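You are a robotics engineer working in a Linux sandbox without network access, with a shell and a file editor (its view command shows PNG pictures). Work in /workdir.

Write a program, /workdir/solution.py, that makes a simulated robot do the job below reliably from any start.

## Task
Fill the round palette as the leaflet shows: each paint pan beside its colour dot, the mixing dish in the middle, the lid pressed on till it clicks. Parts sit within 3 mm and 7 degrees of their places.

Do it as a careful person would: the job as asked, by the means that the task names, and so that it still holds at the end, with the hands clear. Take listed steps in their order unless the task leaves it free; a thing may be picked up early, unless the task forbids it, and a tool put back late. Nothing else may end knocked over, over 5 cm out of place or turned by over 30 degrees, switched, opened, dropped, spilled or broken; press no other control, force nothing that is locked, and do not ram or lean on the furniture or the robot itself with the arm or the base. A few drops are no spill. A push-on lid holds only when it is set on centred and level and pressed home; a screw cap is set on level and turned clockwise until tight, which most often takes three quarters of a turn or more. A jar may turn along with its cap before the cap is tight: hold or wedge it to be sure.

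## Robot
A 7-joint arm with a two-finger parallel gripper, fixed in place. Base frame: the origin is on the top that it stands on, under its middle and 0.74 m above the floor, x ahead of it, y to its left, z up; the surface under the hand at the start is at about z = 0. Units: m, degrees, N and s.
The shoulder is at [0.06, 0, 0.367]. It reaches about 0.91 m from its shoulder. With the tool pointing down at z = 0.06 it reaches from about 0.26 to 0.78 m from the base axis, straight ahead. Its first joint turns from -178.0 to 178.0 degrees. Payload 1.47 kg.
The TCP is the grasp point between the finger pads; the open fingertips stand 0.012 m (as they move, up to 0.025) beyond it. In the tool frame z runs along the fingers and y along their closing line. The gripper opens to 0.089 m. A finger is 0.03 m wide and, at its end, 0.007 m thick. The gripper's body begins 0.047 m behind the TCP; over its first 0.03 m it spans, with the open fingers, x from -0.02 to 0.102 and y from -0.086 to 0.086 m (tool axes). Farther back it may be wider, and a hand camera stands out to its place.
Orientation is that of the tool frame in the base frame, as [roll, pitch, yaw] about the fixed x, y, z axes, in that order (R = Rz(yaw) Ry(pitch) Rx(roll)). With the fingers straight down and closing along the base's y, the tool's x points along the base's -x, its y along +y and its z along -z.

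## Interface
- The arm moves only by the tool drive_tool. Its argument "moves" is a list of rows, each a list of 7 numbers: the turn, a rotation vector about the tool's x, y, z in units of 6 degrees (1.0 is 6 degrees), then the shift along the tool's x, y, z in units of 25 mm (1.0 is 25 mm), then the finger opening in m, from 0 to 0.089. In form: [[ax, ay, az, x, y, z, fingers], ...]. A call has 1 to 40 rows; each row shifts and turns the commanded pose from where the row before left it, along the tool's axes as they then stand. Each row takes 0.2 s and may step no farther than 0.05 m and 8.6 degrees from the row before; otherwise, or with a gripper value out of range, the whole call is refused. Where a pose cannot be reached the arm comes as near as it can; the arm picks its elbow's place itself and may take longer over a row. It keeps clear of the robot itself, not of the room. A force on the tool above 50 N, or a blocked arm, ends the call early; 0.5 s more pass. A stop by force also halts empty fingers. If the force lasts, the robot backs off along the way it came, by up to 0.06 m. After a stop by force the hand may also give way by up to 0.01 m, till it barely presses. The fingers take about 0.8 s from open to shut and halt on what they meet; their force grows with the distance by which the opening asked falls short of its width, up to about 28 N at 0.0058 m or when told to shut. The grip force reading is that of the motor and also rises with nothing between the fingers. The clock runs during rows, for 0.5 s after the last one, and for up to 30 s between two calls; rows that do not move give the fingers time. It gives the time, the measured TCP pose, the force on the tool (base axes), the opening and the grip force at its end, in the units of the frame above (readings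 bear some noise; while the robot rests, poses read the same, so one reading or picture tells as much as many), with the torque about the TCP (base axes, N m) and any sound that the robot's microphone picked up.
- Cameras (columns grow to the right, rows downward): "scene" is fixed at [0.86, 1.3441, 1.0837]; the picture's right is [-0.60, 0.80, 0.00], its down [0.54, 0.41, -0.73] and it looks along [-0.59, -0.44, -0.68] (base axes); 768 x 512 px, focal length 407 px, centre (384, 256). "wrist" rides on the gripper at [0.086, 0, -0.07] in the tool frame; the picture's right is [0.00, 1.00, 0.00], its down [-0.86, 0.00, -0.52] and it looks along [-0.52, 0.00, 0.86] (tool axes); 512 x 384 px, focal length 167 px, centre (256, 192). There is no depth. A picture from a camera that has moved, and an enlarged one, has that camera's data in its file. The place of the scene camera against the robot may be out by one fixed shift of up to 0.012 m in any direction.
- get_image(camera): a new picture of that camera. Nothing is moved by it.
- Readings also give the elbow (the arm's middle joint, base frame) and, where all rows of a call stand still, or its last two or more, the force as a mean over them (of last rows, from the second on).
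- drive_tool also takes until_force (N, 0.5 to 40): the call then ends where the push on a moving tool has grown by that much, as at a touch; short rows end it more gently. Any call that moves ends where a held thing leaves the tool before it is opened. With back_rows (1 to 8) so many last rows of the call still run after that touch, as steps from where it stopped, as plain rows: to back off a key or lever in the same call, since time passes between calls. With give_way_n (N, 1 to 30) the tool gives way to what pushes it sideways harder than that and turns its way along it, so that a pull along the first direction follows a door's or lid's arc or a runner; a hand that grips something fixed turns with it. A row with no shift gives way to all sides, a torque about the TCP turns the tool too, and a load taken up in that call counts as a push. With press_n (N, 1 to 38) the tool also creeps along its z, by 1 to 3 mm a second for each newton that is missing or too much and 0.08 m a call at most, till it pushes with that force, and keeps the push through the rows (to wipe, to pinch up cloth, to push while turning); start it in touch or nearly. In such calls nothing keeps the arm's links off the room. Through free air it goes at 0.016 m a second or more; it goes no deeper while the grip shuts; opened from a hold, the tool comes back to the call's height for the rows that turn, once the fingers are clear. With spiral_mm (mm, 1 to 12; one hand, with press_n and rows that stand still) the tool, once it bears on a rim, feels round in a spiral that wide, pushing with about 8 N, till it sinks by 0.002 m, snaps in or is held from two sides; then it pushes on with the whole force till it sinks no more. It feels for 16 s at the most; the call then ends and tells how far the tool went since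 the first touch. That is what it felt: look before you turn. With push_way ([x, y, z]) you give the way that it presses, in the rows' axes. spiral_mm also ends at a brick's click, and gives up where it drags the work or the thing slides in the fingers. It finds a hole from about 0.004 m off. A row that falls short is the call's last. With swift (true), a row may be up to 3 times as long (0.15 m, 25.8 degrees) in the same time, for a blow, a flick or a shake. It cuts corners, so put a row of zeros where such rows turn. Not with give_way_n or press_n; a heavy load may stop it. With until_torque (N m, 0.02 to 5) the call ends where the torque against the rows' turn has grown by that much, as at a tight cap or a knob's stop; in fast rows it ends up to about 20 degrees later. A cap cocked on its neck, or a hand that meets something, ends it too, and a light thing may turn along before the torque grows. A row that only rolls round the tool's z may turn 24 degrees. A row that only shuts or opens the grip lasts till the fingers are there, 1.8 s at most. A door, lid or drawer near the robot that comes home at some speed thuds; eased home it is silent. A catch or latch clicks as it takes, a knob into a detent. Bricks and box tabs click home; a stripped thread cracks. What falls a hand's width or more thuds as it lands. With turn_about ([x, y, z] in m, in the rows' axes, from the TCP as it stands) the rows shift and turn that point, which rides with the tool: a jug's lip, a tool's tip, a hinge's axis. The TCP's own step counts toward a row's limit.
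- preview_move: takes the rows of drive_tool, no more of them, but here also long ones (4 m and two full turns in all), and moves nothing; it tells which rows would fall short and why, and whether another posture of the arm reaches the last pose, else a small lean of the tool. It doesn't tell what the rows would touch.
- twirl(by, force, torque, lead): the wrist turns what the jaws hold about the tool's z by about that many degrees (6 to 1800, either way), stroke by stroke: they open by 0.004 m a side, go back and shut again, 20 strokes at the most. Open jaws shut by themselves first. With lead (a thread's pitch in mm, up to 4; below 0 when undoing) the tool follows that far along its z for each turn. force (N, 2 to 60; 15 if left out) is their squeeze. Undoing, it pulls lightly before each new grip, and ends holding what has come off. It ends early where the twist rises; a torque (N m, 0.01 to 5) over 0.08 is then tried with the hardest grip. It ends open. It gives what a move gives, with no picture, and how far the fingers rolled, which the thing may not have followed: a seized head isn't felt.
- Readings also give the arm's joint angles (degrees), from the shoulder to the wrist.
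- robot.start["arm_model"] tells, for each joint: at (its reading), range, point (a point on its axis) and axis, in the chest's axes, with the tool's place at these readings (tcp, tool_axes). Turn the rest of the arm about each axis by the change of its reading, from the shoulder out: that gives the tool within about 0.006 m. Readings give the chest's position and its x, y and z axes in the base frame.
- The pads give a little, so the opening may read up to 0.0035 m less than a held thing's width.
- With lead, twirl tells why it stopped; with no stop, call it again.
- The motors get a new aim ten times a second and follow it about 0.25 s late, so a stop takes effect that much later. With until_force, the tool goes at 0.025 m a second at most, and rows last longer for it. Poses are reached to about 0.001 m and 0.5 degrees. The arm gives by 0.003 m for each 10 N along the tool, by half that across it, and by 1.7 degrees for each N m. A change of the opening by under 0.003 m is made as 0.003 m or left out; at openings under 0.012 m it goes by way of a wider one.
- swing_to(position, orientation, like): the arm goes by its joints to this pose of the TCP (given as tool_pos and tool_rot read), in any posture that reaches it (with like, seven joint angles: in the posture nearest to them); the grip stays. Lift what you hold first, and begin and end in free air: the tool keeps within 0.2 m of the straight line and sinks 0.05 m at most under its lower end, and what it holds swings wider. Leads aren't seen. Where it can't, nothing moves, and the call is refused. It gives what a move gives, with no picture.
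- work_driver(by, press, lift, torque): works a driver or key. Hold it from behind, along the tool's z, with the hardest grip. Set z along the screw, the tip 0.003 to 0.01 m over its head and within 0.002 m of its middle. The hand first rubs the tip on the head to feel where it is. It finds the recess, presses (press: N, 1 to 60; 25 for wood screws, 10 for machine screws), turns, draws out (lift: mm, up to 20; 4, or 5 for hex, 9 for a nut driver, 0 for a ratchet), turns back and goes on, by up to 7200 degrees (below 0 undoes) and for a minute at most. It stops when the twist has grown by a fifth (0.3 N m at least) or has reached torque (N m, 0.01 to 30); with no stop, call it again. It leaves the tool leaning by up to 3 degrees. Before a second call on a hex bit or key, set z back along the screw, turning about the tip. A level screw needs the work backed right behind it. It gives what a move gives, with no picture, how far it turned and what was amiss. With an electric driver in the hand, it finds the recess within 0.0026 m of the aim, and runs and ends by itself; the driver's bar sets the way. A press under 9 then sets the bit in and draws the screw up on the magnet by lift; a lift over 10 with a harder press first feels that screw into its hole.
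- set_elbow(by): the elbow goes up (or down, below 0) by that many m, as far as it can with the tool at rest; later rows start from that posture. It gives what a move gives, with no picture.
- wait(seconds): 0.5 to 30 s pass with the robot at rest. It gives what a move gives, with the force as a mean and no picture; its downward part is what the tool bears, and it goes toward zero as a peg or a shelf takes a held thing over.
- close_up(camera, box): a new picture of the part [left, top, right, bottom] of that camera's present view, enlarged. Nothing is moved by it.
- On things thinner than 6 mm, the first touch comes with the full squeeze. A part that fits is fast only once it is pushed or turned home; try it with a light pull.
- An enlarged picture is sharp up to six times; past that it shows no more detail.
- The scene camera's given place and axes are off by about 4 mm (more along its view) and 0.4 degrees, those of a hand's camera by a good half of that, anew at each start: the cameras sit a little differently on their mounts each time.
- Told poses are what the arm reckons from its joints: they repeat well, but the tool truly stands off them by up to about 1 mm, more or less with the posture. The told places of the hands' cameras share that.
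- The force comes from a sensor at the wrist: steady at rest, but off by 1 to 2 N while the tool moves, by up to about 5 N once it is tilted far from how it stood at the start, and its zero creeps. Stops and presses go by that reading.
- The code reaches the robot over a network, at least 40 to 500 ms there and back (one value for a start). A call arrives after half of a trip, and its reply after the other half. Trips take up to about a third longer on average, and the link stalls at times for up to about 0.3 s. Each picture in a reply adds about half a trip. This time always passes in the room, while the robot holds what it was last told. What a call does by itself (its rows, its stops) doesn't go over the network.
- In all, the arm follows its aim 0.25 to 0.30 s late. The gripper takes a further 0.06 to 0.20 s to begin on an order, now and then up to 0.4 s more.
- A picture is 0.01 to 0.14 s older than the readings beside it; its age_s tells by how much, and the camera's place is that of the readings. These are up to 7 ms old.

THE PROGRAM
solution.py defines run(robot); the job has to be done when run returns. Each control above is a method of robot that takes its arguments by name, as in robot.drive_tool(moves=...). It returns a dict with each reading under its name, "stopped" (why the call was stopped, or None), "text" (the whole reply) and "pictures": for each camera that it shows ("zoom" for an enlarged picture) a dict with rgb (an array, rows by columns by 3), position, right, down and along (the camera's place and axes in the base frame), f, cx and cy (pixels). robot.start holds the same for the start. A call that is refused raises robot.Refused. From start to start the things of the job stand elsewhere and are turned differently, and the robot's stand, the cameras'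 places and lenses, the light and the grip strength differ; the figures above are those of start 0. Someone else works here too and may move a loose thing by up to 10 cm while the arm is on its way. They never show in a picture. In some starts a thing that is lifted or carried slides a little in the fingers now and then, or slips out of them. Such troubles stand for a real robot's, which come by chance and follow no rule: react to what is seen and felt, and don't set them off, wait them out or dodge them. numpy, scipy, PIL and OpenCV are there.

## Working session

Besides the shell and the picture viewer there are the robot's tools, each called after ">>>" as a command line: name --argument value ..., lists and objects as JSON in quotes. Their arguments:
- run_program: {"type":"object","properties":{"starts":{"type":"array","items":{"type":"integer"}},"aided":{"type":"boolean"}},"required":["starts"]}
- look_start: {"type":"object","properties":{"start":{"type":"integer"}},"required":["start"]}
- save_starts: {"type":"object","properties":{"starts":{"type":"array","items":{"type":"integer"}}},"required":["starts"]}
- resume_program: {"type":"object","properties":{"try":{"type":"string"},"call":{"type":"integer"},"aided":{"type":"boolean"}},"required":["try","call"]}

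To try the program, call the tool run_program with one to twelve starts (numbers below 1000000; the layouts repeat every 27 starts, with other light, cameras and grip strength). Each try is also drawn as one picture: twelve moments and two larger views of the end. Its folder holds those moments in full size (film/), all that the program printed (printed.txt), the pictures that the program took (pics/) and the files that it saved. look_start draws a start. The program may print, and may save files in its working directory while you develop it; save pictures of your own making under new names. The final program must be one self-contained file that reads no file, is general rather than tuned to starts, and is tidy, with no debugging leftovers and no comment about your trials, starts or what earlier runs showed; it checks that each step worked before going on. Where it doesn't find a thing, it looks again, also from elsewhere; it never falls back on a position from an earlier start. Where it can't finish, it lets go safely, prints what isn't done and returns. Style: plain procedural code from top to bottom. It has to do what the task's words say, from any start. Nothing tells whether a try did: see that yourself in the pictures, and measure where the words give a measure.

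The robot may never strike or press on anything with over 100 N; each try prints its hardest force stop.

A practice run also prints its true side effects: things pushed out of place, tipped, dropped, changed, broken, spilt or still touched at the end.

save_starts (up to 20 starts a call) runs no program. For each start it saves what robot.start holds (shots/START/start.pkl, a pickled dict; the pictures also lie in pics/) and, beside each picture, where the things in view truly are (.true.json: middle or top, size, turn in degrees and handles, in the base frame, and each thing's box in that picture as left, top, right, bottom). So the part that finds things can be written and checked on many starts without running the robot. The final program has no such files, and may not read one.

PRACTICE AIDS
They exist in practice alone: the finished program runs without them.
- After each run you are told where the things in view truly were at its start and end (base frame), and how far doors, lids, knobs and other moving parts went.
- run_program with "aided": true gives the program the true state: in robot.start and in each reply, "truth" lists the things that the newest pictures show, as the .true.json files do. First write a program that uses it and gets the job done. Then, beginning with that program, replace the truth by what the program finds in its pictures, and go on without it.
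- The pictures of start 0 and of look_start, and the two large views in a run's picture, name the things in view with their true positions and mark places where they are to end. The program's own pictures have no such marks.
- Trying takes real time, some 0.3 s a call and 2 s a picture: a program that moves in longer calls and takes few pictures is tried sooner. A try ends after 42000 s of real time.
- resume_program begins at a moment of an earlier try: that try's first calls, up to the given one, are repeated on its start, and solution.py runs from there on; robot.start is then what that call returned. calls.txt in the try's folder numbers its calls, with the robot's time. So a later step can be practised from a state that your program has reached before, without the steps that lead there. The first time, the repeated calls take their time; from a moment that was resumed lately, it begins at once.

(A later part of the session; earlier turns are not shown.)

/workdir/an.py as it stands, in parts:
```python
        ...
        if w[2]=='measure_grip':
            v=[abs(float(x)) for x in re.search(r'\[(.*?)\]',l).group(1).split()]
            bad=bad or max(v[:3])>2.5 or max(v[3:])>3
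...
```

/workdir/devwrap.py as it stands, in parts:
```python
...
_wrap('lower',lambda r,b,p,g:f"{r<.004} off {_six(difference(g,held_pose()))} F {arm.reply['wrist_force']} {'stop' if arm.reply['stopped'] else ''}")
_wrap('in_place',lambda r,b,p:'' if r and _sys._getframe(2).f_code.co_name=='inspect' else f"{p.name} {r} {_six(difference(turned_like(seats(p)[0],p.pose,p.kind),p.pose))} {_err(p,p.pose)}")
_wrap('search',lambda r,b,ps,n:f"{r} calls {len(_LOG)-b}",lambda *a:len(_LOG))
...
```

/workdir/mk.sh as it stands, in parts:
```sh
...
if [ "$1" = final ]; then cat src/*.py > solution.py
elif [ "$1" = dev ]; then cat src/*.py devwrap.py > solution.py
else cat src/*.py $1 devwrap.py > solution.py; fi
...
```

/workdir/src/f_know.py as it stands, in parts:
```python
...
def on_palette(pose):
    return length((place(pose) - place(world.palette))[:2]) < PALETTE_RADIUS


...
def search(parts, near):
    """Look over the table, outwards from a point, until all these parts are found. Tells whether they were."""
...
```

>>> run_program --starts '[77,74,63,70,56,66]' --aided true

```text
start 77: the program ran to its end; ended at 814 s after 504 calls; force stops 0; side effects: none; picture: runs/016_start77/film.png
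truly, at the start (base frame, m): yellow paint pan middle [0.416, 0.143, 0.018], turned -123.0 degrees; orange paint pan middle [0.136, -0.129, 0.018], turned -155.0 degrees; red paint pan middle [0.532, 0.139, 0.018], turned -130.0 degrees; pink paint pan middle [0.519, 0.281, 0.018], turned 91.0 degrees; purple paint pan middle [0.156, -0.049, 0.018], turned 38.0 degrees; blue paint pan middle [0.553, -0.03, 0.018], turned 145.0 degrees; teal paint pan middle [0.45, 0.223, 0.018], turned 4.0 degrees; gold paint pan middle [0.508, 0.075, 0.018], turned -51.0 degrees; brown paint pan middle [0.589, 0.196, 0.018], turned -110.0 degrees; black paint pan middle [0.684, 0.05, 0.018], turned 34.0 degrees; mixing dish middle [0.68, 0.216, 0.017], turned -91.0 degrees; clear palette lid middle [0.225, -0.26, 0.033], turned -135.0 degrees
truly, at the end (base frame, m): yellow paint pan middle [0.416, -0.09, 0.029], turned -135.0 degrees; orange paint pan middle [0.388, -0.106, 0.029], turned -165.0 degrees; red paint pan middle [0.358, -0.105, 0.029], turned 165.0 degrees; pink paint pan middle [0.332, -0.091, 0.029], turned 135.0 degrees; purple paint pan middle [0.316, -0.063, 0.029], turned 105.0 degrees; blue paint pan middle [0.316, -0.033, 0.029], turned 75.0 degrees; teal paint pan middle [0.332, -0.007, 0.029], turned 45.0 degrees; green paint pan middle [0.358, 0.008, 0.029], turned 15.0 degrees; gold paint pan middle [0.389, 0.009, 0.029], turned -15.0 degrees; brown paint pan middle [0.415, -0.007, 0.029], turned -45.0 degrees; grey paint pan middle [0.431, -0.033, 0.029], turned -75.0 degrees; black paint pan middle [0.43, -0.063, 0.029], turned -105.0 degrees; mixing dish middle [0.374, -0.049, 0.031], turned -20.0 degrees; clear palette lid middle [0.373, -0.048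, 0.044], turned -88.0 degrees; round palette middle [0.373, -0.048, 0.018], turned -135.0 degrees; palette board middle [0.373, -0.048, 0.005], turned -135.0 degrees
truly, parts that move: window handle turns from 0 (shut) to 90 (open) degrees: 0 at the start, 0 to 0 on the way, 0 at the end
orange: the arm would fall short
Done: the palette is filled and its lid has clicked.
calls 505 pics 143 robot time 814.0 real 635

start 74: the program ran to its end; ended at 717 s after 399 calls; force stops 0; side effects: none; picture: runs/016_start74/film.png
truly, at the start (base frame, m): yellow paint pan middle [0.509, -0.21, 0.018], turned -83.0 degrees; orange paint pan middle [0.105, -0.188, 0.018], turned 160.0 degrees; red paint pan middle [0.595, -0.302, 0.018], turned -59.0 degrees; pink paint pan middle [0.689, -0.137, 0.018], turned 45.0 degrees; purple paint pan middle [0.235, -0.142, 0.018], turned -65.0 degrees; blue paint pan middle [0.485, -0.372, 0.018], turned -38.0 degrees; teal paint pan middle [0.575, -0.193, 0.018], turned -168.0 degrees; green paint pan middle [0.04, -0.188, 0.018], turned 160.0 degrees; gold paint pan middle [0.511, -0.263, 0.018], turned -175.0 degrees; brown paint pan middle [0.744, -0.402, 0.009], turned -2.0 degrees; grey paint pan middle [-0.025, -0.188, 0.018], turned 172.0 degrees; black paint pan middle [0.566, -0.378, 0.018], turned -73.0 degrees; mixing dish middle [0.663, -0.416, 0.02], turned -149.0 degrees; clear palette lid middle [0.075, -0.343, 0.033], turned 180.0 degrees; round palette middle [0.33, -0.298, 0.018], turned -180.0 degrees; palette board middle [0.33, -0.298, 0.005], turned -180.0 degrees
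truly, at the end (base frame, m): yellow paint pan middle [0.33, -0.358, 0.029], turned 180.0 degrees; orange paint pan middle [0.301, -0.35, 0.029], turned 150.0 degrees; red paint pan middle [0.279, -0.328, 0.029], turned 120.0 degrees; pink paint pan middle [0.272, -0.298, 0.029], turned 90.0 degrees; purple paint pan middle [0.279, -0.269, 0.029], turned 60.0 degrees; blue paint pan middle [0.3, -0.247, 0.029], turned 30.0 degrees; teal paint pan middle [0.33, -0.239, 0.029], turned 0.0 degrees; green paint pan middle [0.36, -0.247, 0.029], turned -30.0 degrees; gold paint pan middle [0.382, -0.27, 0.029], turned -60.0 degrees; brown paint pan middle [0.39, -0.299, 0.029], turned -90.0 degrees; grey paint pan middle [0.382, -0.328, 0.029], turned -120.0 degrees; black paint pan middle [0.359, -0.349, 0.029], turned -150.0 degrees; mixing dish middle [0.331, -0.298, 0.031], turned -148.0 degrees; clear palette lid middle [0.33, -0.298, 0.044], turned -146.0 degrees; round palette middle [0.33, -0.298, 0.018], turned 180.0 degrees; palette board middle [0.33, -0.298, 0.005], turned 180.0 degrees
Done: the palette is filled and its lid has clicked.
calls 400 pics 119 robot time 716.8 real 562

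start 63: the program ran to its end; ended at 714 s after 444 calls; force stops 0; side effects: none; picture: runs/016_start63/film.png
truly, at the start (base frame, m): yellow paint pan middle [0.475, 0.188, 0.018], turned -38.0 degrees; orange paint pan middle [0.255, -0.043, 0.018], turned -132.0 degrees; red paint pan middle [0.63, 0.208, 0.018], turned -29.0 degrees; pink paint pan middle [0.664, 0.382, 0.013], turned -158.0 degrees; purple paint pan middle [0.241, 0.215, 0.009], turned -95.0 degrees; blue paint pan middle [0.619, 0.051, 0.018], turned -75.0 degrees; teal paint pan middle [0.574, 0.284, 0.018], turned -97.0 degrees; green paint pan middle [0.161, -0.105, 0.018], turned -155.0 degrees; gold paint pan middle [0.548, 0.128, 0.018], turned -29.0 degrees; brown paint pan middle [0.665, 0.302, 0.018], turned -34.0 degrees; grey paint pan middle [0.115, -0.151, 0.018], turned -143.0 degrees; black paint pan middle [0.752, 0.089, 0.016], turned 156.0 degrees; mixing dish middle [0.818, 0.221, 0.017], turned -165.0 degrees; clear palette lid middle [0.296, -0.19, 0.033], turned -135.0 degrees
truly, at the end (base frame, m): yellow paint pan middle [0.486, -0.02, 0.029], turned -135.0 degrees; orange paint pan middle [0.459, -0.034, 0.029], turned -165.0 degrees; red paint pan middle [0.429, -0.035, 0.029], turned 165.0 degrees; pink paint pan middle [0.402, -0.019, 0.029], turned 135.0 degrees; purple paint pan middle [0.388, 0.007, 0.029], turned 105.0 degrees; blue paint pan middle [0.387, 0.037, 0.029], turned 75.0 degrees; teal paint pan middle [0.403, 0.064, 0.029], turned 45.0 degrees; green paint pan middle [0.43, 0.079, 0.029], turned 15.0 degrees; gold paint pan middle [0.459, 0.079, 0.029], turned -15.0 degrees; brown paint pan middle [0.486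, 0.064, 0.029], turned -45.0 degrees; grey paint pan middle [0.502, 0.037, 0.029], turned -75.0 degrees; black paint pan middle [0.502, 0.008, 0.029], turned -105.0 degrees; mixing dish middle [0.445, 0.023, 0.031], turned -164.0 degrees; clear palette lid middle [0.445, 0.022, 0.044], turned -95.0 degrees; round palette middle [0.445, 0.022, 0.018], turned -135.0 degrees; palette board middle [0.444, 0.023, 0.005], turned -135.0 degrees
truly, parts that move: window handle turns from 0 (shut) to 90 (open) degrees: 0 at the start, 0 to 0 on the way, 0 at the end
Done: the palette is filled and its lid has clicked.
calls 445 pics 133 robot time 713.6 real 573

start 70: the program ran to its end; ended at 850 s after 456 calls; force stops 0; side effects: none; picture: runs/016_start70/film.png
truly, at the start (base frame, m): yellow paint pan middle [0.506, -0.212, 0.018], turned 103.0 degrees; orange paint pan middle [0.147, -0.189, 0.018], turned -129.0 degrees; red paint pan middle [0.575, -0.278, 0.018], turned -175.0 degrees; pink paint pan middle [0.65, -0.176, 0.018], turned 46.0 degrees; purple paint pan middle [0.217, -0.136, 0.018], turned 157.0 degrees; blue paint pan middle [0.531, -0.37, 0.018], turned 122.0 degrees; teal paint pan middle [0.575, -0.193, 0.018], turned -168.0 degrees; green paint pan middle [0.04, -0.188, 0.018], turned 160.0 degrees; gold paint pan middle [0.495, -0.278, 0.018], turned -175.0 degrees; brown paint pan middle [0.709, -0.267, 0.018], turned 146.0 degrees; grey paint pan middle [-0.025, -0.188, 0.018], turned 172.0 degrees; black paint pan middle [0.595, -0.472, 0.015], turned -126.0 degrees; mixing dish middle [0.611, -0.376, 0.02], turned 125.0 degrees; clear palette lid middle [0.075, -0.343, 0.033], turned -180.0 degrees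; round palette middle [0.33, -0.298, 0.018], turned -180.0 degrees; palette board middle [0.33, -0.298, 0.005], turned -180.0 degrees
truly, at the end (base frame, m): yellow paint pan middle [0.33, -0.358, 0.029], turned 180.0 degrees; orange paint pan middle [0.301, -0.35, 0.029], turned 150.0 degrees; red paint pan middle [0.28, -0.328, 0.029], turned 120.0 degrees; pink paint pan middle [0.271, -0.299, 0.029], turned 90.0 degrees; purple paint pan middle [0.279, -0.268, 0.029], turned 60.0 degrees; blue paint pan middle [0.301, -0.247, 0.029], turned 30.0 degrees; teal paint pan middle [0.33, -0.239, 0.029], turned 0.0 degrees; green paint pan middle [0.361, -0.247, 0.029], turned -30.0 degrees; gold paint pan middle [0.381, -0.27, 0.029], turned -60.0 degrees; brown paint pan middle [0.389, -0.298, 0.029], turned -90.0 degrees; grey paint pan middle [0.381, -0.328, 0.029], turned -120.0 degrees; black paint pan middle [0.36, -0.349, 0.029], turned -150.0 degrees; mixing dish middle [0.331, -0.298, 0.031], turned 105.0 degrees; clear palette lid middle [0.33, -0.298, 0.044], turned -146.0 degrees; round palette middle [0.33, -0.298, 0.018], turned 180.0 degrees; palette board middle [0.33, -0.298, 0.005], turned 180.0 degrees
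truly, parts that move: window handle turns from 0 (shut) to 90 (open) degrees: 0 at the start, 0 to 0 on the way, 0 at the end
grey: the fingers do not close on it
lid: it has slipped out of the fingers
Done: the palette is filled and its lid has clicked.
calls 457 pics 136 robot time 849.4 real 654

start 56: the program ran to its end; ended at 768 s after 425 calls; force stops 0; side effects: none; picture: runs/016_start56/film.png
truly, at the start (base frame, m): yellow paint pan middle [0.395, -0.193, 0.018], turned -168.0 degrees; orange paint pan middle [0.005, -0.188, 0.018], turned 160.0 degrees; red paint pan middle [0.475, -0.278, 0.018], turned -175.0 degrees; pink paint pan middle [0.555, -0.193, 0.018], turned -155.0 degrees; purple paint pan middle [0.127, -0.152, 0.018], turned 36.0 degrees; blue paint pan middle [0.419, -0.36, 0.018], turned -10.0 degrees; teal paint pan middle [0.475, -0.193, 0.018], turned -168.0 degrees; green paint pan middle [-0.06, -0.188, 0.018], turned 160.0 degrees; gold paint pan middle [0.378, -0.303, 0.018], turned 102.0 degrees; brown paint pan middle [0.624, -0.297, 0.018], turned -159.0 degrees; grey paint pan middle [-0.125, -0.188, 0.018], turned 172.0 degrees; black paint pan middle [0.504, -0.432, 0.018], turned 81.0 degrees; mixing dish middle [0.574, -0.473, 0.017], turned 95.0 degrees; clear palette lid middle [-0.025, -0.343, 0.033], turned -180.0 degrees; round palette middle [0.23, -0.298, 0.018], turned -180.0 degrees; palette board middle [0.23, -0.298, 0.005], turned -180.0 degrees
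truly, at the end (base frame, m): yellow paint pan middle [0.231, -0.358, 0.029], turned -180.0 degrees; orange paint pan middle [0.201, -0.349, 0.029], turned 150.0 degrees; red paint pan middle [0.18, -0.328, 0.029], turned 120.0 degrees; pink paint pan middle [0.172, -0.298, 0.029], turned 90.0 degrees; purple paint pan middle [0.179, -0.269, 0.029], turned 60.0 degrees; blue paint pan middle [0.201, -0.248, 0.029], turned 30.0 degrees; teal paint pan middle [0.23, -0.24, 0.029], turned 0.0 degrees; green paint pan middle [0.26, -0.248, 0.029], turned -30.0 degrees; gold paint pan middle [0.282, -0.269, 0.029], turned -60.0 degrees; brown paint pan middle [0.289, -0.299, 0.029], turned -90.0 degrees; grey paint pan middle [0.281, -0.328, 0.029], turned -120.0 degrees; black paint pan middle [0.259, -0.35, 0.029], turned -150.0 degrees; mixing dish middle [0.23, -0.298, 0.031], turned 0.0 degrees; clear palette lid middle [0.23, -0.298, 0.044], turned -135.0 degrees; round palette middle [0.23, -0.298, 0.018], turned 180.0 degrees; palette board middle [0.23, -0.298, 0.005], turned 180.0 degrees
truly, parts that move: window handle turns from 0 (shut) to 90 (open) degrees: 0 at the start, 0 to 0 on the way, 0 at the end
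Done: the palette is filled and its lid has clicked.
calls 426 pics 123 robot time 767.6 real 594

start 66: the program ran to its end; ended at 855 s after 480 calls; force stops 0; side effects: none; picture: runs/016_start66/film.png
truly, at the start (base frame, m): yellow paint pan middle [0.221, 0.401, 0.018], turned -51.0 degrees; orange paint pan middle [0.235, 0.022, 0.018], turned 178.0 degrees; red paint pan middle [0.263, 0.472, 0.018], turned 124.0 degrees; pink paint pan middle [0.174, 0.555, 0.018], turned -95.0 degrees; purple paint pan middle [0.156, 0.082, 0.018], turned 93.0 degrees; blue paint pan middle [0.421, 0.385, 0.018], turned 65.0 degrees; teal paint pan middle [0.163, 0.468, 0.018], turned -158.0 degrees; green paint pan middle [0.188, -0.06, 0.018], turned -110.0 degrees; gold paint pan middle [0.312, 0.399, 0.018], turned -180.0 degrees; brown paint pan middle [0.302, 0.542, 0.018], turned 60.0 degrees; grey paint pan middle [0.188, -0.125, 0.018], turned -98.0 degrees; black paint pan middle [0.389, 0.49, 0.018], turned 128.0 degrees; mixing dish middle [0.444, 0.583, 0.02], turned -142.0 degrees; clear palette lid middle [0.389, -0.1, 0.033], turned 86.0 degrees; round palette middle [0.298, 0.23, 0.018], turned -90.0 degrees; palette board middle [0.298, 0.23, 0.005], turned -90.0 degrees
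truly, at the end (base frame, m): yellow paint pan middle [0.357, 0.23, 0.029], turned -90.0 degrees; orange paint pan middle [0.349, 0.201, 0.029], turned -120.0 degrees; red paint pan middle [0.328, 0.18, 0.029], turned -150.0 degrees; pink paint pan middle [0.298, 0.172, 0.029], turned 180.0 degrees; purple paint pan middle [0.268, 0.179, 0.029], turned 150.0 degrees; blue paint pan middle [0.246, 0.201, 0.029], turned 120.0 degrees; teal paint pan middle [0.239, 0.23, 0.029], turned 90.0 degrees; green paint pan middle [0.247, 0.26, 0.029], turned 60.0 degrees; gold paint pan middle [0.269, 0.282, 0.029], turned 30.0 degrees; brown paint pan middle [0.298, 0.289, 0.029], turned 0.0 degrees; grey paint pan middle [0.328, 0.282, 0.029], turned -30.0 degrees; black paint pan middle [0.35, 0.259, 0.029], turned -60.0 degrees; mixing dish middle [0.298, 0.23, 0.031], turned 166.0 degrees; clear palette lid middle [0.298, 0.23, 0.044], turned 148.0 degrees; round palette middle [0.298, 0.23, 0.018], turned -90.0 degrees; palette board middle [0.298, 0.23, 0.005], turned -90.0 degrees
truly, parts that move: window handle turns from 0 (shut) to 90 (open) degrees: 0 at the start, 0 to 0 on the way, 0 at the end
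teal: there is no way to take it
teal: there is no way to take it
teal: there is no way to take it
teal: there is no way to take it
teal: there is no way to take it
teal: there is no way to take it
teal: there is no way to take it
teal: there is no way to take it
teal: there is no way to take it
teal: there is no way to take it
teal: there is no way to take it
teal: there is no way to take it
green: the arm would fall short
grey: it is not where it was set down
Done: the palette is filled and its lid has clicked.
calls 481 pics 147 robot time 854.7 real 689
```

```bash
cd /workdir && python3 an.py 016 | cut -c1-170 | grep -v "locate_palette True" 
```

```text
== 016_start56
     44   70.5 plan_fetch yellow at [ 0.396 -0.193  0.027] pitch 25 cost 0.2 fits True along False skew False
  47   79.3 in_place yellow False [-165.  -163.8  -10.2   -0.    -0.    12.1] err [0.7 0.1 0.4] tilt 0.0/0 yaw 0.2
     69  118.1 plan_fetch orange at [ 0.006 -0.188  0.027] pitch 65 cost 4.0 fits True along True skew False
  76  133.2 in_place orange False [249.7 -42.3 -10.1  -0.   -0.   10. ] err [0.6 0.  0.6] tilt 0.0/0 yaw 0.2
     92  159.3 plan_fetch red at [ 0.476 -0.278  0.027] pitch 25 cost 0.5 fits True along False skew False
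  97  169.1 in_place red False [-106.1 -280.7  -10.8   -0.    -0.    65. ] err [ 0.4 -0.1 -0.1] tilt 0.0/0 yaw 0.2
    113  196.1 plan_fetch pink at [ 0.556 -0.193  0.026] pitch 25 cost 0.3 fits True along False skew False
 118  206.3 in_place pink False [ 104.7 -385.   -11.6   -0.     0.   114.9] err [ 0.8  0.4 -0.9] tilt 0.0/0 yaw 0.1
    157  285.7 plan_fetch purple at [ 0.54  -0.26   0.026] pitch 25 cost 0.3 fits True along False skew False
 160  290.9 in_place purple False [ 187.  -309.8   -9.8    0.    -0.    28.7] err [0.6 0.4 0.9] tilt 0.0/0 yaw -0.2
    176  318.1 plan_fetch blue at [ 0.419 -0.36   0.026] pitch 25 cost 0.1 fits True along False skew False
 180  328.1 in_place blue False [ 132.4 -207.   -10.1    0.    -0.   -39.8] err [0.5 0.3 0.6] tilt 0.0/0 yaw 0.3
    196  352.9 plan_fetch teal at [ 0.476 -0.193  0.026] pitch 15 cost 0.7 fits True along False skew False
 200  361.4 in_place teal False [ 244.7   45.6  -11.1   -0.    -0.  -168. ] err [ 0.2  0.2 -0.4] tilt 0.0/0 yaw 0.1
    236  428.8 plan_fetch green at [ 0.422 -0.2    0.026] pitch 15 cost 0.5 fits True along False skew False
 239  438.0 in_place green False [116.8 120.8 -10.5  -0.    0.  -59.3] err [ 0.5 -0.   0.2] tilt 0.0/0 yaw -0.1
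    256  470.1 plan_fetch gold at [ 0.378 -0.303  0.027] pitch 0 cost 0.7 fits True along False skew False
 261  481.9 in_place gold False [ 78.4  66.5 -10.1  -0.   -0.  162.2] err [0.5 0.2 0.6] tilt 0.0/0 yaw 0.3
    277  509.2 plan_fetch brown at [ 0.626 -0.299  0.022] pitch 25 cost 0.2 fits True along False skew False
 281  515.0 in_place brown False [ -0.4 335.2 -10.2  -0.    0.  -68.9] err [ 0.9 -0.1  0.5] tilt 0.0/0 yaw 0.1
    318  585.3 plan_fetch grey at [ 0.419 -0.26   0.026] pitch 25 cost 0.0 fits True along False skew False
 322  594.8 in_place grey False [-126.4   85.6  -10.8   -0.    -0.    30.2] err [ 0.4  0.5 -0.1] tilt 0.0/0 yaw 0.4
    338  619.4 plan_fetch black at [ 0.504 -0.433  0.022] pitch 25 cost 0.0 fits True along False skew False
 342  624.7 in_place black False [-169.7  194.2  -11.3   -0.     0.  -128.9] err [ 0.7  0.1 -0.6] tilt 0.0/0 yaw 0.2
    372  675.2 plan_fetch dish at [ 0.574 -0.476  0.027] pitch 25 cost 0.0 fits True along False skew False
 375  680.7 in_place dish False [ 188.1 -338.5  -14.7   17.2  -11.5    1.7] err [0.4 0.4 0.2] tilt 20.7/21
    397  715.8 plan_fetch lid at [-0.024 -0.343  0.057] pitch 0 cost 0.0 fits True along False skew False
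 401  723.7 in_place lid False [-254.9  -42.6  -11.7    0.    -0.2    0. ] err [ 1.1 -0.1 -0.5] tilt 0.2/0
== 016_start63
     67   97.3 plan_fetch yellow at [0.476 0.187 0.026] pitch 15 cost 0.3 fits True along False skew False
  71  103.8 in_place yellow False [-139.7 -153.7  -10.2    0.     0.    97. ] err [ 0.7 -0.8 -0.5] tilt 0.0/0 yaw 0.1
     87  128.8 plan_fetch orange at [ 0.255 -0.044  0.026] pitch 25 cost 0.7 fits True along False skew False
  90  132.2 in_place orange False [199.4 -45.  -10.7   0.    0.   33.2] err [ 0.2 -0.7 -1.1] tilt 0.0/0 yaw 0.3
    106  155.2 plan_fetch red at [0.631 0.208 0.026] pitch 25 cost 0.0 fits True along False skew False
 110  164.4 in_place red False [-132.8 -286.8  -11.1   -0.     0.   166.6] err [ 0.4 -0.2 -1.4] tilt 0.0/0 yaw 0.7
    132  198.5 plan_fetch pink at [0.667 0.384 0.021] pitch 35 cost 0.2 fits True along False skew False
 135  203.7 in_place pink False [  98.6 -472.6  -15.5   19.3  -17.4   66.7] err [-0.  -0.4 -0.1] tilt 24.6/23 yaw -0.4
    151  228.1 plan_fetch purple at [0.242 0.214 0.017] pitch 15 cost 0.8 fits True along False skew False
 160  243.4 in_place purple False [239.1  87.6 -19.   -0.   -0.  159.9] err [ 0.3 -1.1 -0.4] tilt 0.0/0 yaw -0.0
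    176  271.2 plan_fetch blue at [0.62  0.05  0.026] pitch 25 cost 0.1 fits True along False skew False
 182  278.9 in_place blue False [  72.1 -221.5  -11.7    0.    -0.  -150.1] err [ 0.6 -0.5 -2. ] tilt 0.0/0 yaw -0.0
 194  302.9 lower False off [-1.  -1.7  5.6 -0.1  0.2 -0. ] F [0.8, -0.2, 1.3] stop
    206  316.4 plan_fetch teal at [0.575 0.283 0.026] pitch 25 cost 0.2 fits True along False skew False
 214  329.4 in_place teal False [ 276.9   32.4  -18.3   -0.    -0.  -141.6] err [ 0.2 -1.3 -8.6] tilt 0.0/0 yaw 0.5
    258  412.0 plan_fetch green at [0.5   0.24  0.026] pitch 25 cost 0.4 fits True along False skew False
 261  414.7 in_place green False [ 111.2  136.3   -7.6   -4.4    6.5 -104.6] err [-0.6 -1.1  2.1] tilt 6.8/0 yaw 0.4
    277  439.9 plan_fetch gold at [0.549 0.127 0.026] pitch 25 cost 0.0 fits True along False skew False
 281  446.2 in_place gold False [ 71.9  69.6 -10.2   0.   -0.  -14.2] err [-0.  -0.7 -0.6] tilt 0.0/0 yaw -0.2
    297  468.4 plan_fetch brown at [0.665 0.302 0.027] pitch 25 cost 0.1 fits True along False skew False
 300  475.7 in_place brown False [-39.7 295.1 -10.4   0.    0.   11.4] err [ 1.4 -0.8 -0.7] tilt 0.0/0 yaw 0.5
    339  545.1 plan_fetch grey at [0.439 0.199 0.026] pitch 35 cost 0.3 fits True along False skew False
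 342  553.1 in_place grey False [-174.1  -18.2  -10.2    0.    -0.    45.2] err [ 0.7  0.  -0.6] tilt 0.0/0 yaw 0.2
    362  580.7 plan_fetch black at [0.755 0.085 0.025] pitch 25 cost 0.0 fits True along False skew False
 365  585.8 in_place black False [-140.8  223.7  -11.2  -23.9   -8.8  -98.7] err [ 0.  -1.2  1.1] tilt 22.4/22 yaw 0.4
    392  625.9 plan_fetch dish at [0.821 0.223 0.027] pitch 45 cost 0.6 fits True along False skew False
 395  631.4 in_place dish False [-305.7 -299.3  -15.5   18.5   -9.1    1.5] err [ 0.9 -1.5 -1.7] tilt 20.6/20
    417  664.4 plan_fetch lid at [ 0.296 -0.191  0.057] pitch 0 cost 0.1 fits True along False skew False
 420  673.2 in_place lid False [-109.1 -235.2  -11.8   -0.1    0.2    0. ] err [-0.4 -0.4 -1.6] tilt 0.2/0
== 016_start66
     46   82.0 plan_fetch yellow at [0.222 0.401 0.027] pitch 25 cost 0.1 fits True along False skew False
  49   91.5 in_place yellow False [-171.2 -135.9   -9.3    0.    -0.    38.9] err [0.5 0.  1.3] tilt 0.0/0 yaw -0.1
     65  116.8 plan_fetch orange at [0.236 0.022 0.027] pitch 15 cost 2.1 fits True along False skew False
  68  127.5 in_place orange False [211.6  -9.7 -10.2  -0.    0.  -61.7] err [ 0.6 -0.3  0.4] tilt 0.0/0 yaw 0.3
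     85  161.5 plan_fetch red at [0.263 0.472 0.027] pitch 25 cost 0.0 fits True along False skew False
  88  166.3 in_place red False [ -90.9 -286.1  -10.2   -0.     0.   -85.8] err [ 0.5 -0.1  0.5] tilt 0.0/0 yaw 0.2
    104  194.6 plan_fetch pink at [0.175 0.555 0.026] pitch 35 cost 0.2 fits True along False skew False
 109  202.7 in_place pink False [ 124.  -384.1  -10.9    0.    -0.    84.8] err [ 0.3 -0.3 -0.3] tilt 0.0/0 yaw -0.1
    149  274.7 plan_fetch purple at [0.181 0.36  0.026] pitch 15 cost 0.6 fits True along False skew False
 155  284.5 in_place purple False [ 167.  -112.4  -10.6    0.    -0.   -60.2] err [ 0.5 -0.4  0.1] tilt 0.0/0 yaw -0.2
    171  311.2 plan_fetch blue at [0.421 0.385 0.026] pitch 15 cost 0.5 fits True along False skew False
 174  316.8 in_place blue False [  72.4 -242.9  -10.4    0.     0.   -55.4] err [ 0.3 -0.3  0.2] tilt 0.0/0 yaw -0.4
 190  342.0 plan_fetch teal at [0.164 0.468 0.027] NONE
 194  347.5 plan_fetch teal at [0.163 0.468 0.027] NONE
 194  347.5 make_room TROUBLE there is no way to take it
 194  347.5 plan_fetch teal at [0.163 0.468 0.027] NONE
    194  347.5 plan_fetch teal at [0.163 0.468 0.027] NONE
 194  347.5 make_room TROUBLE there is no way to take it
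 194  347.5 plan_fetch teal at [0.163 0.468 0.027] NONE
    194  347.5 plan_fetch teal at [0.163 0.468 0.027] NONE
 194  347.5 make_room TROUBLE there is no way to take it
 194  347.5 plan_fetch teal at [0.163 0.468 0.027] NONE
    194  347.5 plan_fetch teal at [0.163 0.468 0.027] NONE
 194  347.5 make_room TROUBLE there is no way to take it
 194  347.5 plan_fetch teal at [0.163 0.468 0.027] NONE
    194  347.5 plan_fetch teal at [0.163 0.468 0.027] NONE
 194  347.5 make_room TROUBLE there is no way to take it
 194  347.5 plan_fetch teal at [0.163 0.468 0.027] NONE
    194  347.5 plan_fetch teal at [0.163 0.468 0.027] NONE
 194  347.5 make_room TROUBLE there is no way to take it
 194  347.5 plan_fetch teal at [0.163 0.468 0.027] NONE
    194  347.5 plan_fetch teal at [0.163 0.468 0.027] NONE
 194  347.5 make_room TROUBLE there is no way to take it
 194  347.5 plan_fetch teal at [0.163 0.468 0.027] NONE
    194  347.5 plan_fetch teal at [0.163 0.468 0.027] NONE
 194  347.5 make_room TROUBLE there is no way to take it
 194  347.5 plan_fetch teal at [0.163 0.468 0.027] NONE
    194  347.5 plan_fetch teal at [0.163 0.468 0.027] NONE
 194  347.5 make_room TROUBLE there is no way to take it
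 194  347.5 plan_fetch teal at [0.163 0.468 0.027] NONE
    194  347.5 plan_fetch teal at [0.163 0.468 0.027] NONE
 194  347.5 make_room TROUBLE there is no way to take it
 194  347.5 plan_fetch teal at [0.163 0.468 0.027] NONE
    194  347.5 plan_fetch teal at [0.163 0.468 0.027] NONE
 194  347.5 make_room TROUBLE there is no way to take it
 194  347.5 plan_fetch teal at [0.163 0.468 0.027] NONE
    194  347.5 plan_fetch teal at [0.163 0.468 0.027] NONE
 194  347.5 make_room TROUBLE there is no way to take it
    199  370.4 plan_fetch green at [ 0.189 -0.06   0.027] pitch 25 cost 1.6 fits False along False skew False
 206  384.3 in_reach NO would fall short: row 1 (row 1: joint 7 at its end (1 is at the shoulder); short by 0.037 m and 0.0 degrees; another posture of the arm reaches th
 206  384.3 take TROUBLE the arm would fall short
    229  428.5 plan_fetch green at [0.38  0.06  0.026] pitch 0 cost 0.4 fits True along False skew False
 234  437.8 in_place green False [-106.5 -214.1  -10.     0.     0.  -180. ] err [ 0.  -0.8  0.6] tilt 0.0/0 yaw 0.1
    250  464.6 plan_fetch gold at [0.313 0.399 0.027] pitch 0 cost 0.7 fits True along False skew False
 254  471.8 in_place gold False [ 96.5  80.3  -9.7   0.   -0.  150.4] err [ 0.3 -0.1  0.9] tilt 0.0/0 yaw 0.4
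    270  498.6 plan_fetch brown at [0.302 0.542 0.026] pitch 25 cost 0.0 fits True along False skew False
 273  503.2 in_place brown False [  4.  253.  -10.9  -0.   -0.   59.5] err [ 0.2 -0.1 -0.2] tilt 0.0/0 yaw -0.5
    289  530.9 plan_fetch grey at [ 0.189 -0.125  0.027] pitch 45 cost 2.3 fits True along True skew False
 299  549.6 in_place grey False [  82.5 -421.6  -10.1   -0.    -0.   -68. ] err [ 0.8 -0.2  0.5] tilt 0.0/0 yaw 0.0
    375  673.0 plan_fetch black at [0.389 0.49  0.027] pitch 25 cost 0.1 fits True along False skew False
 378  677.5 in_place black False [-179.6  149.8  -11.1    0.     0.  -172.4] err [ 0.4 -0.2 -0.4] tilt 0.0/0 yaw -0.4
 400  717.8 inspect unseated ['teal']
    400  717.8 plan_fetch teal at [0.163 0.468 0.027] pitch 25 cost 0.4 fits True along False skew False
 404  724.3 in_place teal False [237.9  76.3  -9.8  -0.   -0.  112.2] err [ 0.3 -0.1  0.9] tilt 0.0/0 yaw 0.3
    425  758.1 plan_fetch dish at [0.444 0.583 0.031] pitch 25 cost 0.0 fits True along False skew False
 429  764.4 in_place dish False [-177.1 -338.4  -11.4    0.    -0.     0. ] err [ 0.3 -0.1 -0.3] tilt 0.0/0
    452  802.9 plan_fetch lid at [ 0.39  -0.1    0.057] pitch 0 cost 0.0 fits True along False skew False
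 456  810.5 in_place lid False [ 302.4 -160.9  -11.4    0.2   -0.1    0. ] err [ 1.  -0.1 -0.3] tilt 0.2/0
== 016_start70
     49   82.0 plan_fetch yellow at [ 0.505 -0.212  0.027] pitch 25 cost 0.0 fits True along False skew False
  52   90.4 in_place yellow False [-176.4 -144.   -10.    -0.     0.   -77.3] err [-0.3  0.3  0.6] tilt 0.0/0 yaw -0.2
     91  172.9 plan_fetch orange at [ 0.46  -0.18   0.026] pitch 25 cost 0.1 fits True along False skew False
  94  176.3 in_place orange False [ -54.7 -226.3  -11.2   -0.    -0.   120. ] err [-0.1  0.2 -0.6] tilt 0.0/0 yaw -0.0
    110  205.9 plan_fetch red at [ 0.575 -0.277  0.026] pitch 25 cost 0.3 fits True along False skew False
 113  211.1 in_place red False [-106.  -281.1  -10.8    0.     0.    65.1] err [-0.7  0.5 -0.2] tilt 0.0/0 yaw 0.2
    129  240.3 plan_fetch pink at [ 0.649 -0.176  0.027] pitch 25 cost 0.5 fits True along False skew False
 133  247.1 in_place pink False [ 120.8 -379.2  -10.1    0.     0.   -44.3] err [-0.6  0.2  0.5] tilt 0.0/0 yaw -0.2
 141  264.5 measure_grip True change [ 0.6 -0.2 -3.4  0.1  5.3  0.1] err [-0.5  0.3  0.7] tilt 5.4/5 yaw 0.1
    149  276.4 plan_fetch purple at [ 0.216 -0.135  0.027] pitch 15 cost 1.4 fits True along False skew False
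 152  287.1 in_place purple False [ 83.4 120.5  -9.9   0.    0.   96.6] err [-0.7  0.6  0.7] tilt 0.0/0 yaw -0.3
 161  309.2 measure_grip True change [-0.5 -0.3 -2.9 -0.1  5.1  0.4] err [-0.7 -0.2  0.8] tilt 5.1/5 yaw 0.5
    169  320.8 plan_fetch blue at [ 0.531 -0.37   0.026] pitch 25 cost 0.2 fits True along False skew False
 173  328.2 in_place blue False [ 137.3 -221.3  -11.    -0.    -0.    92.1] err [-0.8  0.4 -0.4] tilt 0.0/0 yaw 0.3
    189  355.5 plan_fetch teal at [ 0.574 -0.193  0.027] pitch 25 cost 0.4 fits True along False skew False
 193  364.4 in_place teal False [ 245.2   45.   -10.1   -0.    -0.  -168. ] err [-0.7  0.5  0.6] tilt 0.0/0 yaw 0.1
    231  437.4 plan_fetch green at [ 0.2   -0.42   0.026] pitch 25 cost 0.1 fits True along False skew False
 235  447.4 in_place green False [ -50.3 -230.   -10.9   -0.    -0.   179.3] err [ 0.1  0.8 -0.2] tilt 0.0/0 yaw 0.4
    251  477.3 plan_fetch gold at [ 0.494 -0.278  0.027] pitch 25 cost 0.1 fits True along False skew False
 255  484.7 in_place gold False [  65.6   94.3  -10.1   -0.    -0.  -115. ] err [-0.3  0.5  0.5] tilt 0.0/0 yaw 0.2
    271  514.3 plan_fetch brown at [ 0.708 -0.266  0.022] pitch 25 cost 0.0 fits True along False skew False
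 275  521.4 in_place brown False [ -30.6  319.9   -8.5    7.4   -5.4 -122.9] err [-0.8 -0.7  2.2] tilt 7.5/0 yaw 1.1
    298  568.5 plan_fetch grey at [-0.025 -0.187  0.027] pitch 25 cost 1.0 fits False along False skew False
 308  584.9 take TROUBLE the fingers do not close on it
    313  596.5 plan_fetch grey at [-0.033 -0.252  0.027] pitch 25 cost 0.3 fits True along False skew False
 316  599.8 in_place grey False [ 141.6 -396.1  -10.2   -0.    -0.   -68.7] err [0.3 0.5 0.5] tilt 0.0/0 yaw 0.4
 324  617.1 measure_grip True change [-1.3  0.1 -1.4 -0.  -3.1  0.1] err [0.1 0.  0.4] tilt 3.1/3 yaw -0.1
    352  666.5 plan_fetch black at [ 0.519 -0.2    0.026] pitch 35 cost 0.2 fits True along False skew False
 355  669.8 in_place black False [-212.9  -48.8  -11.3    0.     0.    -1.5] err [-0.7  1.  -0.7] tilt 0.0/0 yaw -0.4
    377  703.9 plan_fetch dish at [ 0.61  -0.375  0.03 ] pitch 25 cost 0.0 fits True along False skew False
 381  711.6 in_place dish False [ 272.6 -102.7  -11.9    0.    -0.     0. ] err [-0.7  0.6 -0.7] tilt 0.0/0
 403  748.6 inspect unseated ['green', 'grey']
    403  748.6 plan_fetch green at [ 0.36  -0.247  0.04 ] pitch 25 cost 1.6 fits True along False skew False
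 408  759.0 come_to False err [-1.3  0.7  1.8] tilt 1.8/0 yaw 0.3
    415  770.2 plan_fetch lid at [ 0.075 -0.342  0.057] pitch 0 cost 0.0 fits True along False skew False
 419  778.0 in_place lid False [-253.6  -51.9  -11.7   -0.     0.1    0. ] err [-0.1  0.9 -0.5] tilt 0.1/0
 425  788.5 !! carry<take stopped in row 5: the held thing left the tool; the commanded pose is now the measured one None
 425  790.2 take TROUBLE it has slipped out of the fingers
    429  795.9 plan_fetch lid at [ 0.075 -0.343  0.056] pitch 0 cost 0.0 fits True along False skew False
 432  800.9 in_place lid False [ -2.6 259.3 -12.    0.1  -0.1   0. ] err [-0.4  0.8 -0.9] tilt 0.2/0
== 016_start74
     44   66.7 plan_fetch yellow at [ 0.509 -0.209  0.028] pitch 15 cost 0.3 fits True along False skew False
  48   76.8 in_place yellow False [-178.8 -146.7  -10.4   -0.     0.    97.2] err [-0.3  0.6  0.7] tilt 0.0/0 yaw 0.3
     69  117.0 plan_fetch orange at [ 0.105 -0.188  0.027] pitch 45 cost 1.7 fits True along False skew False
  74  128.2 in_place orange False [249.7 -42.1 -10.7   0.    0.   10. ] err [0.1 0.6 0.4] tilt 0.0/0 yaw 0.1
     90  153.6 plan_fetch red at [ 0.595 -0.301  0.027] pitch 15 cost 0.6 fits True along False skew False
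  95  164.8 in_place red False [-136.9 -286.   -10.2   -0.    -0.  -179.3] err [0.3 0.5 0.8] tilt 0.0/0 yaw -0.3
    111  195.2 plan_fetch pink at [ 0.69  -0.137  0.026] pitch 25 cost 0.1 fits True along False skew False
 115  202.0 in_place pink False [ 160.6 -418.9  -10.9    0.    -0.   -45.1] err [0.4 0.3 0.2] tilt 0.0/0 yaw -0.0
 127  225.6 lower False off [-1.7 -0.2  6.1  0.1  0.1  0.2] F [0.5, 0.4, -0.2] stop
    139  241.9 plan_fetch purple at [ 0.235 -0.142  0.027] pitch 15 cost 1.1 fits True along False skew False
 142  246.5 in_place purple False [  87.5  100.8  -10.6    0.     0.  -124.8] err [0.4 0.2 0.5] tilt 0.0/0 yaw 0.3
    158  277.7 plan_fetch blue at [ 0.485 -0.372  0.027] pitch 25 cost 0.0 fits True along False skew False
 162  283.8 in_place blue False [  96.9 -201.5   -8.8   -3.4    5.9  -67.8] err [-0.7 -0.4  2.3] tilt 6.4/0 yaw 0.1
    178  311.9 plan_fetch teal at [ 0.575 -0.192  0.027] pitch 25 cost 0.4 fits True along False skew False
 185  322.9 in_place teal False [ 245.1   45.5  -10.8    0.     0.  -168. ] err [0.1 0.2 0.2] tilt 0.0/0 yaw 0.1
    218  388.8 plan_fetch green at [ 0.46  -0.18   0.026] pitch 25 cost 0.1 fits True along False skew False
 221  397.4 in_place green False [  53.7  108.1  -11.6    0.     0.  -120.4] err [-0.1  1.  -0.5] tilt 0.0/0 yaw -0.3
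    237  425.9 plan_fetch gold at [ 0.511 -0.263  0.027] pitch 25 cost 0.1 fits True along False skew False
 241  432.7 in_place gold False [  59.7  115.2  -10.8    0.    -0.  -114.8] err [-0.2  0.6  0.3] tilt 0.0/0 yaw 0.3
    257  461.8 plan_fetch brown at [ 0.744 -0.401  0.018] pitch 35 cost 0.3 fits True along False skew False
 261  468.7 in_place brown False [104.  355.1 -19.5   0.    0.   87.5] err [0.4 0.9 0.5] tilt 0.0/0 yaw -0.4
    300  545.6 plan_fetch grey at [ 0.522 -0.2    0.026] pitch 25 cost 0.1 fits True along False skew False
 304  555.3 in_place grey False [-180.4   57.9  -10.8   -0.    -0.    29.8] err [0.4 1.1 0.3] tilt 0.0/0 yaw -0.1
    320  580.4 plan_fetch black at [ 0.566 -0.378  0.027] pitch 25 cost 0.2 fits True along False skew False
 324  588.9 in_place black False [-163.6  127.9  -10.9   -0.     0.    77.4] err [0.1 0.3 0.1] tilt 0.0/0 yaw 0.5
    345  620.0 plan_fetch dish at [ 0.663 -0.415  0.031] pitch 25 cost 0.0 fits True along False skew False
 349  628.0 in_place dish False [ 231.8 -266.4  -11.4    0.     0.    -0. ] err [0.1 0.4 0.2] tilt 0.0/0
    371  662.5 plan_fetch lid at [ 0.075 -0.343  0.057] pitch 0 cost 0.0 fits True along False skew False
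 375  669.9 in_place lid False [-221.5  134.5  -12.2    0.1    0.    -0. ] err [ 0.1  0.2 -0.6] tilt 0.1/0
== 016_start77
  47   64.2 REFUSED swing_to it found no way there; nothing moved
     92  132.3 plan_fetch yellow at [0.415 0.142 0.027] pitch 15 cost 0.3 fits True along False skew False
  96  139.6 in_place yellow False [-165.  -163.6  -10.     0.     0.    12.1] err [-0.8 -1.5  0.2] tilt 0.0/0 yaw 0.1
  99  142.9 come_to False err [ 2.8 -0.1 -5.2] tilt 1.9/0 yaw -1.1
    104  150.7 plan_fetch yellow at [0.486 0.115 0.027] pitch 15 cost 2.8 fits False along False skew True
 117  175.4 lower False off [-0.2  0.3  4.5  0.  -0.   0. ] F [-0.3, 0.1, 0.5] stop
    120  178.3 plan_fetch yellow at [0.399 0.14  0.026] pitch 25 cost 0.1 fits True along False skew False
 123  181.0 in_place yellow False [-152.8 -174.   -10.8   -0.     0.    43.9] err [ 0.3 -0.8 -0.6] tilt 0.0/0 yaw -0.1
    145  217.3 plan_fetch orange at [ 0.136 -0.13   0.027] pitch 25 cost 1.6 fits False along False skew False
 149  229.6 in_reach NO would fall short: row 2 (row 2: the arm would meet the robot's body; short by 0.024 m and 0.0 degrees; another posture of the arm reaches the last
 149  229.6 take TROUBLE the arm would fall short
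    170  273.6 plan_fetch orange at [0.44  0.12  0.026] pitch 25 cost 0.1 fits True along False skew False
 175  282.5 in_place orange False [-109.3 -204.5  -11.3   -0.    -0.    45.7] err [-0.7 -1.5 -1. ] tilt 0.0/0 yaw -0.3
    191  305.3 plan_fetch red at [0.532 0.138 0.027] pitch 0 cost 0.7 fits True along False skew False
 194  311.5 in_place red False [-105.3 -280.8  -10.    -0.     0.    65. ] err [-0.5 -1.2  0.3] tilt 0.0/0 yaw -0.1
 205  328.1 lower False off [ 1.3 -0.2 10.3 -0.   0.2 -0. ] F [0.0, -0.3, -0.1] stop
    217  341.7 plan_fetch pink at [0.519 0.28  0.026] pitch 25 cost 0.5 fits True along False skew False
 221  347.1 in_place pink False [ 128.8 -395.1  -10.7    0.     0.   -44.2] err [ 0.  -1.4 -0.5] tilt 0.0/0 yaw -0.3
    256  407.4 plan_fetch purple at [0.416 0.139 0.026] pitch 25 cost 0.4 fits True along False skew False
 261  417.3 in_place purple False [ 171.  -151.1  -10.8    0.     0.   -14.4] err [ 0.4 -1.1 -0.5] tilt 0.0/0 yaw 0.5
 269  430.3 measure_grip True change [-1.5 -0.2 -4.  -0.5  2.1 -0.1] err [-0.  -0.7  0.6] tilt 2.3/3 yaw -0.1
    277  440.1 plan_fetch blue at [ 0.552 -0.031  0.027] pitch 25 cost 0.3 fits True along False skew False
 281  444.6 in_place blue False [  63.7 -227.8   -9.4   -0.    -0.    70.2] err [-0.6 -1.1  0.9] tilt 0.0/0 yaw 0.1
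    297  467.4 plan_fetch teal at [0.45  0.221 0.026] pitch 15 cost 0.8 fits True along False skew False
 300  471.8 in_place teal False [246.5  77.1 -10.5  -0.    0.  -41.3] err [ 0.4 -1.6 -0.2] tilt 0.0/0 yaw -0.3
    340  545.4 plan_fetch green at [0.439 0.159 0.026] pitch 15 cost 0.5 fits True along False skew False
 343  554.5 in_place green False [118.  124.8 -10.5  -0.    0.  -44.8] err [-0.8 -1.1 -0.3] tilt 0.0/0 yaw 0.3
    360  586.2 plan_fetch gold at [0.507 0.074 0.027] pitch 25 cost 0.1 fits True along False skew False
 365  596.3 in_place gold False [ 97.4  93.9 -10.7   0.   -0.  -36.3] err [-1.3 -2.  -0.4] tilt 0.0/0 yaw -0.3
    381  619.8 plan_fetch brown at [0.589 0.194 0.026] pitch 25 cost 0.3 fits True along False skew False
 384  624.0 in_place brown False [-18.5 265.3 -10.2   0.   -0.  -65.1] err [-0.4 -2.2  0. ] tilt 0.0/0 yaw -0.1
 392  637.4 measure_grip True change [-0.3 -0.5 -2.1 -0.1 -4.2  0.2] err [ 0.1 -1.4 -0.8] tilt 4.2/4 yaw 0.1
    400  647.1 plan_fetch grey at [ 0.044 -0.222  0.027] pitch 25 cost 0.4 fits True along False skew False
 404  653.5 in_place grey False [  81.3 -421.3   -9.8   -0.    -0.   -68.1] err [-0.8 -0.6  0.5] tilt 0.0/0 yaw -0.0
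 412  669.1 measure_grip True change [-0.  -0.2 -2.8 -0.2 -1.   0.2] err [-0.4 -0.5  0.1] tilt 1.1/1 yaw 0.2
    420  679.1 plan_fetch black at [0.683 0.048 0.027] pitch 25 cost 0.2 fits True along False skew False
 423  683.0 in_place black False [-173.8  215.8  -10.8   -0.     0.   139.2] err [-0.9 -2.2 -0.5] tilt 0.0/0 yaw 0.2
    452  728.1 plan_fetch dish at [0.682 0.217 0.026] pitch 25 cost 0.0 fits True along False skew False
 455  732.1 in_place dish False [380.6 149.8 -14.7 -10.   19.9   1.8] err [-0.5 -1.8 -0.1] tilt 22.3/21
    477  765.7 plan_fetch lid at [ 0.224 -0.261  0.057] pitch 0 cost 0.1 fits True along False skew False
 480  771.3 in_place lid False [252.6  54.  -11.6  -0.   -0.2  -0. ] err [-1.2 -1.  -0.8] tilt 0.2/0
```

```bash
cd /workdir && python3 - <<'E'
s=open('devwrap.py').read()
s=s.replace("'' if r and _sys._getframe(2).f_code.co_name=='inspect' else","'' if (r and _sys._getframe(2).f_code.co_name=='inspect') or not on_palette(p.pose) else")
open('devwrap.py','w').write(s)
import glob,re
for f in glob.glob('runs/016*/notes.txt'):
    L=[l for l in open(f) if not(' in_place ' in l and max(abs(float(x)) for x in re.search(r'\[(.*?)\]',l).group(1).split()[:2])>40)]
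    open(f,'w').writelines(L)
E
cat > st.py <<'E'
import sys,glob,re,numpy as np
np.set_printoptions(precision=1,suppress=True,linewidth=150)
for f in sorted(glob.glob(f'runs/{sys.argv[1]}*/notes.txt')):
    for l in open(f):
        m=re.search(r'(come_to True|measure_grip True).*err \[(.*?)\] tilt (\S+)/(\d+)',l)
        if m:
            e=np.array(m.group(2).split(),float)
            if abs(e[2])>2 or abs(e[:2]).max()>2.6 or abs(float(m.group(3))-float(m.group(4)))>2.5: print(f.split('/')[1],l[:130].rstrip())
E
python3 st.py 016; python3 an.py 016_start66 299 375 | cut -c1-150; python3 an.py 016_start77 96 120 | cut -c1-150;  python3 an.py 016_start77 196 214 | cut -c1-150; python3 an.py 016_start70 400 415 | cut -c1-150
```

```text
016_start77  202  324.6 measure_grip True change [-1.6 -0.4 -0.  -0.2  0.4  0.9] err [ 1.3 -0.4  3.7] tilt 0.2/1 yaw 0.8
016_start77  209  332.5 measure_grip True change [-0.6  1.3 -0.8 -0.2  0.7 -0.3] err [ 0.7 -2.   2.8] tilt 0.6/1 yaw 0.7
016_start77  263  420.4 come_to True err [-0.2  0.1  4.1] tilt 3.3/0 yaw 0.1
016_start77  488  785.4 measure_grip True change [-1.5 -0.1 -1.2 -0.2 -0.  -0. ] err [-1.2  0.6 -2.3] tilt 0.2/1
== 016_start66
 301  553.0 come_to True err [ 0.7 -0.1  0.5] tilt 0.0/0 yaw -0.0
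 305  560.5 take opening 0.036
 307  566.0 measure_grip True change [ 0.1 -0.2 -0.5  0.  -0.3 -0.2] err [ 0.3 -0.2 -0.1] tilt 0.3/0 yaw -0.0
 311  573.3 lower True off [-1.   0.5  0.2 -0.  -0.3 -0. ] F [2.0, -1.6, 1.3] stop
 371  666.1 search True calls 55
 375  673.0 study grey 3 err [ 0.6 -0.7  0.3] tilt 0.0/0 yaw -0.0
 375  673.0 in_place grey True [ 0.4  0.7  0.6 -0.  -0.  -0.1] err [ 0.6 -0.7  0.3] tilt 0.0/0 yaw -0.0
 375  673.0 plan_fetch black at [0.389 0.49  0.027] pitch 25 cost 0.1 fits True along False skew False
== 016_start77
  99  142.9 come_to False err [ 2.8 -0.1 -5.2] tilt 1.9/0 yaw -1.1
 104  150.7 study yellow 3 err [-1.  -0.8  0.4] tilt 0.0/0 yaw -0.6
 104  150.7 plan_fetch yellow at [0.486 0.115 0.027] pitch 15 cost 2.8 fits False along False skew True
 109  159.3 come_to True err [-0.9 -0.9  0.7] tilt 0.0/0 yaw -0.5
 113  165.7 take opening 0.0368
 117  175.4 lower False off [-0.2  0.3  4.5  0.  -0.   0. ] F [-0.3, 0.1, 0.5] stop
 120  178.3 plan_fetch yellow at [0.399 0.14  0.026] pitch 25 cost 0.1 fits True along False skew False
== 016_start77
 196  314.7 come_to True err [-0.2 -1.4  0.2] tilt 0.0/0 yaw 0.0
 200  321.4 take opening 0.036
 202  324.6 measure_grip True change [-1.6 -0.4 -0.  -0.2  0.4  0.9] err [ 1.3 -0.4  3.7] tilt 0.2/1 yaw 0.8
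 205  328.1 lower False off [ 1.3 -0.2 10.3 -0.   0.2 -0. ] F [0.0, -0.3, -0.1] stop
 209  332.5 measure_grip True change [-0.6  1.3 -0.8 -0.2  0.7 -0.3] err [ 0.7 -2.   2.8] tilt 0.6/1 yaw 0.7
 213  338.6 lower True off [-1.6 -0.2  2.9  0.3  0.1  0.2] F [0.4, -0.7, 0.5] stop
== 016_start70
 403  748.6 in_place green False [ 0.4 -0.1  2.4  0.8  1.7  0.2] err [-1.2  0.6  2. ] tilt 1.9/0 yaw 0.4
 403  748.6 in_place grey False [ 1.2 -0.6  2.  -0.5  0.4  0.3] err [-0.8  0.4  1.7] tilt 0.6/0 yaw 0.4
 403  748.6 inspect unseated ['green', 'grey']
 403  748.6 study green 2 err [-1.2  0.6  2. ] tilt 1.9/0 yaw 0.4
 403  748.6 in_place green False [ 0.4 -0.1  2.4  0.8  1.7  0.2] err [-1.2  0.6  2. ] tilt 1.9/0 yaw 0.4
 403  748.6 plan_fetch green at [ 0.36  -0.247  0.04 ] pitch 25 cost 1.6 fits True along False skew False
 408  759.0 in_place green True [ 0.3 -0.   2.2  0.5  1.8  0.2] err [-1.3  0.7  1.8] tilt 1.8/0 yaw 0.3
 408  759.0 come_to False err [-1.3  0.7  1.8] tilt 1.8/0 yaw 0.3
 408  759.0 study green 3 err [-1.3  0.7  1.8] tilt 1.8/0 yaw 0.3
 408  759.0 in_place green True [ 0.3 -0.   2.2  0.5  1.8  0.2] err [-1.3  0.7  1.8] tilt 1.8/0 yaw 0.3
 408  759.0 study grey 2 err [-0.7  0.6  1.3] tilt 0.0/0 yaw 0.1
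 408  759.0 in_place grey True [ 0.9 -0.7  1.6 -0.  -0.   0. ] err [-0.7  0.6  1.3] tilt 0.0/0 yaw 0.1
 415  770.2 inspect unseated []
 415  770.2 plan_fetch lid at [ 0.075 -0.342  0.057] pitch 0 cost 0.0 fits True along False skew False
```

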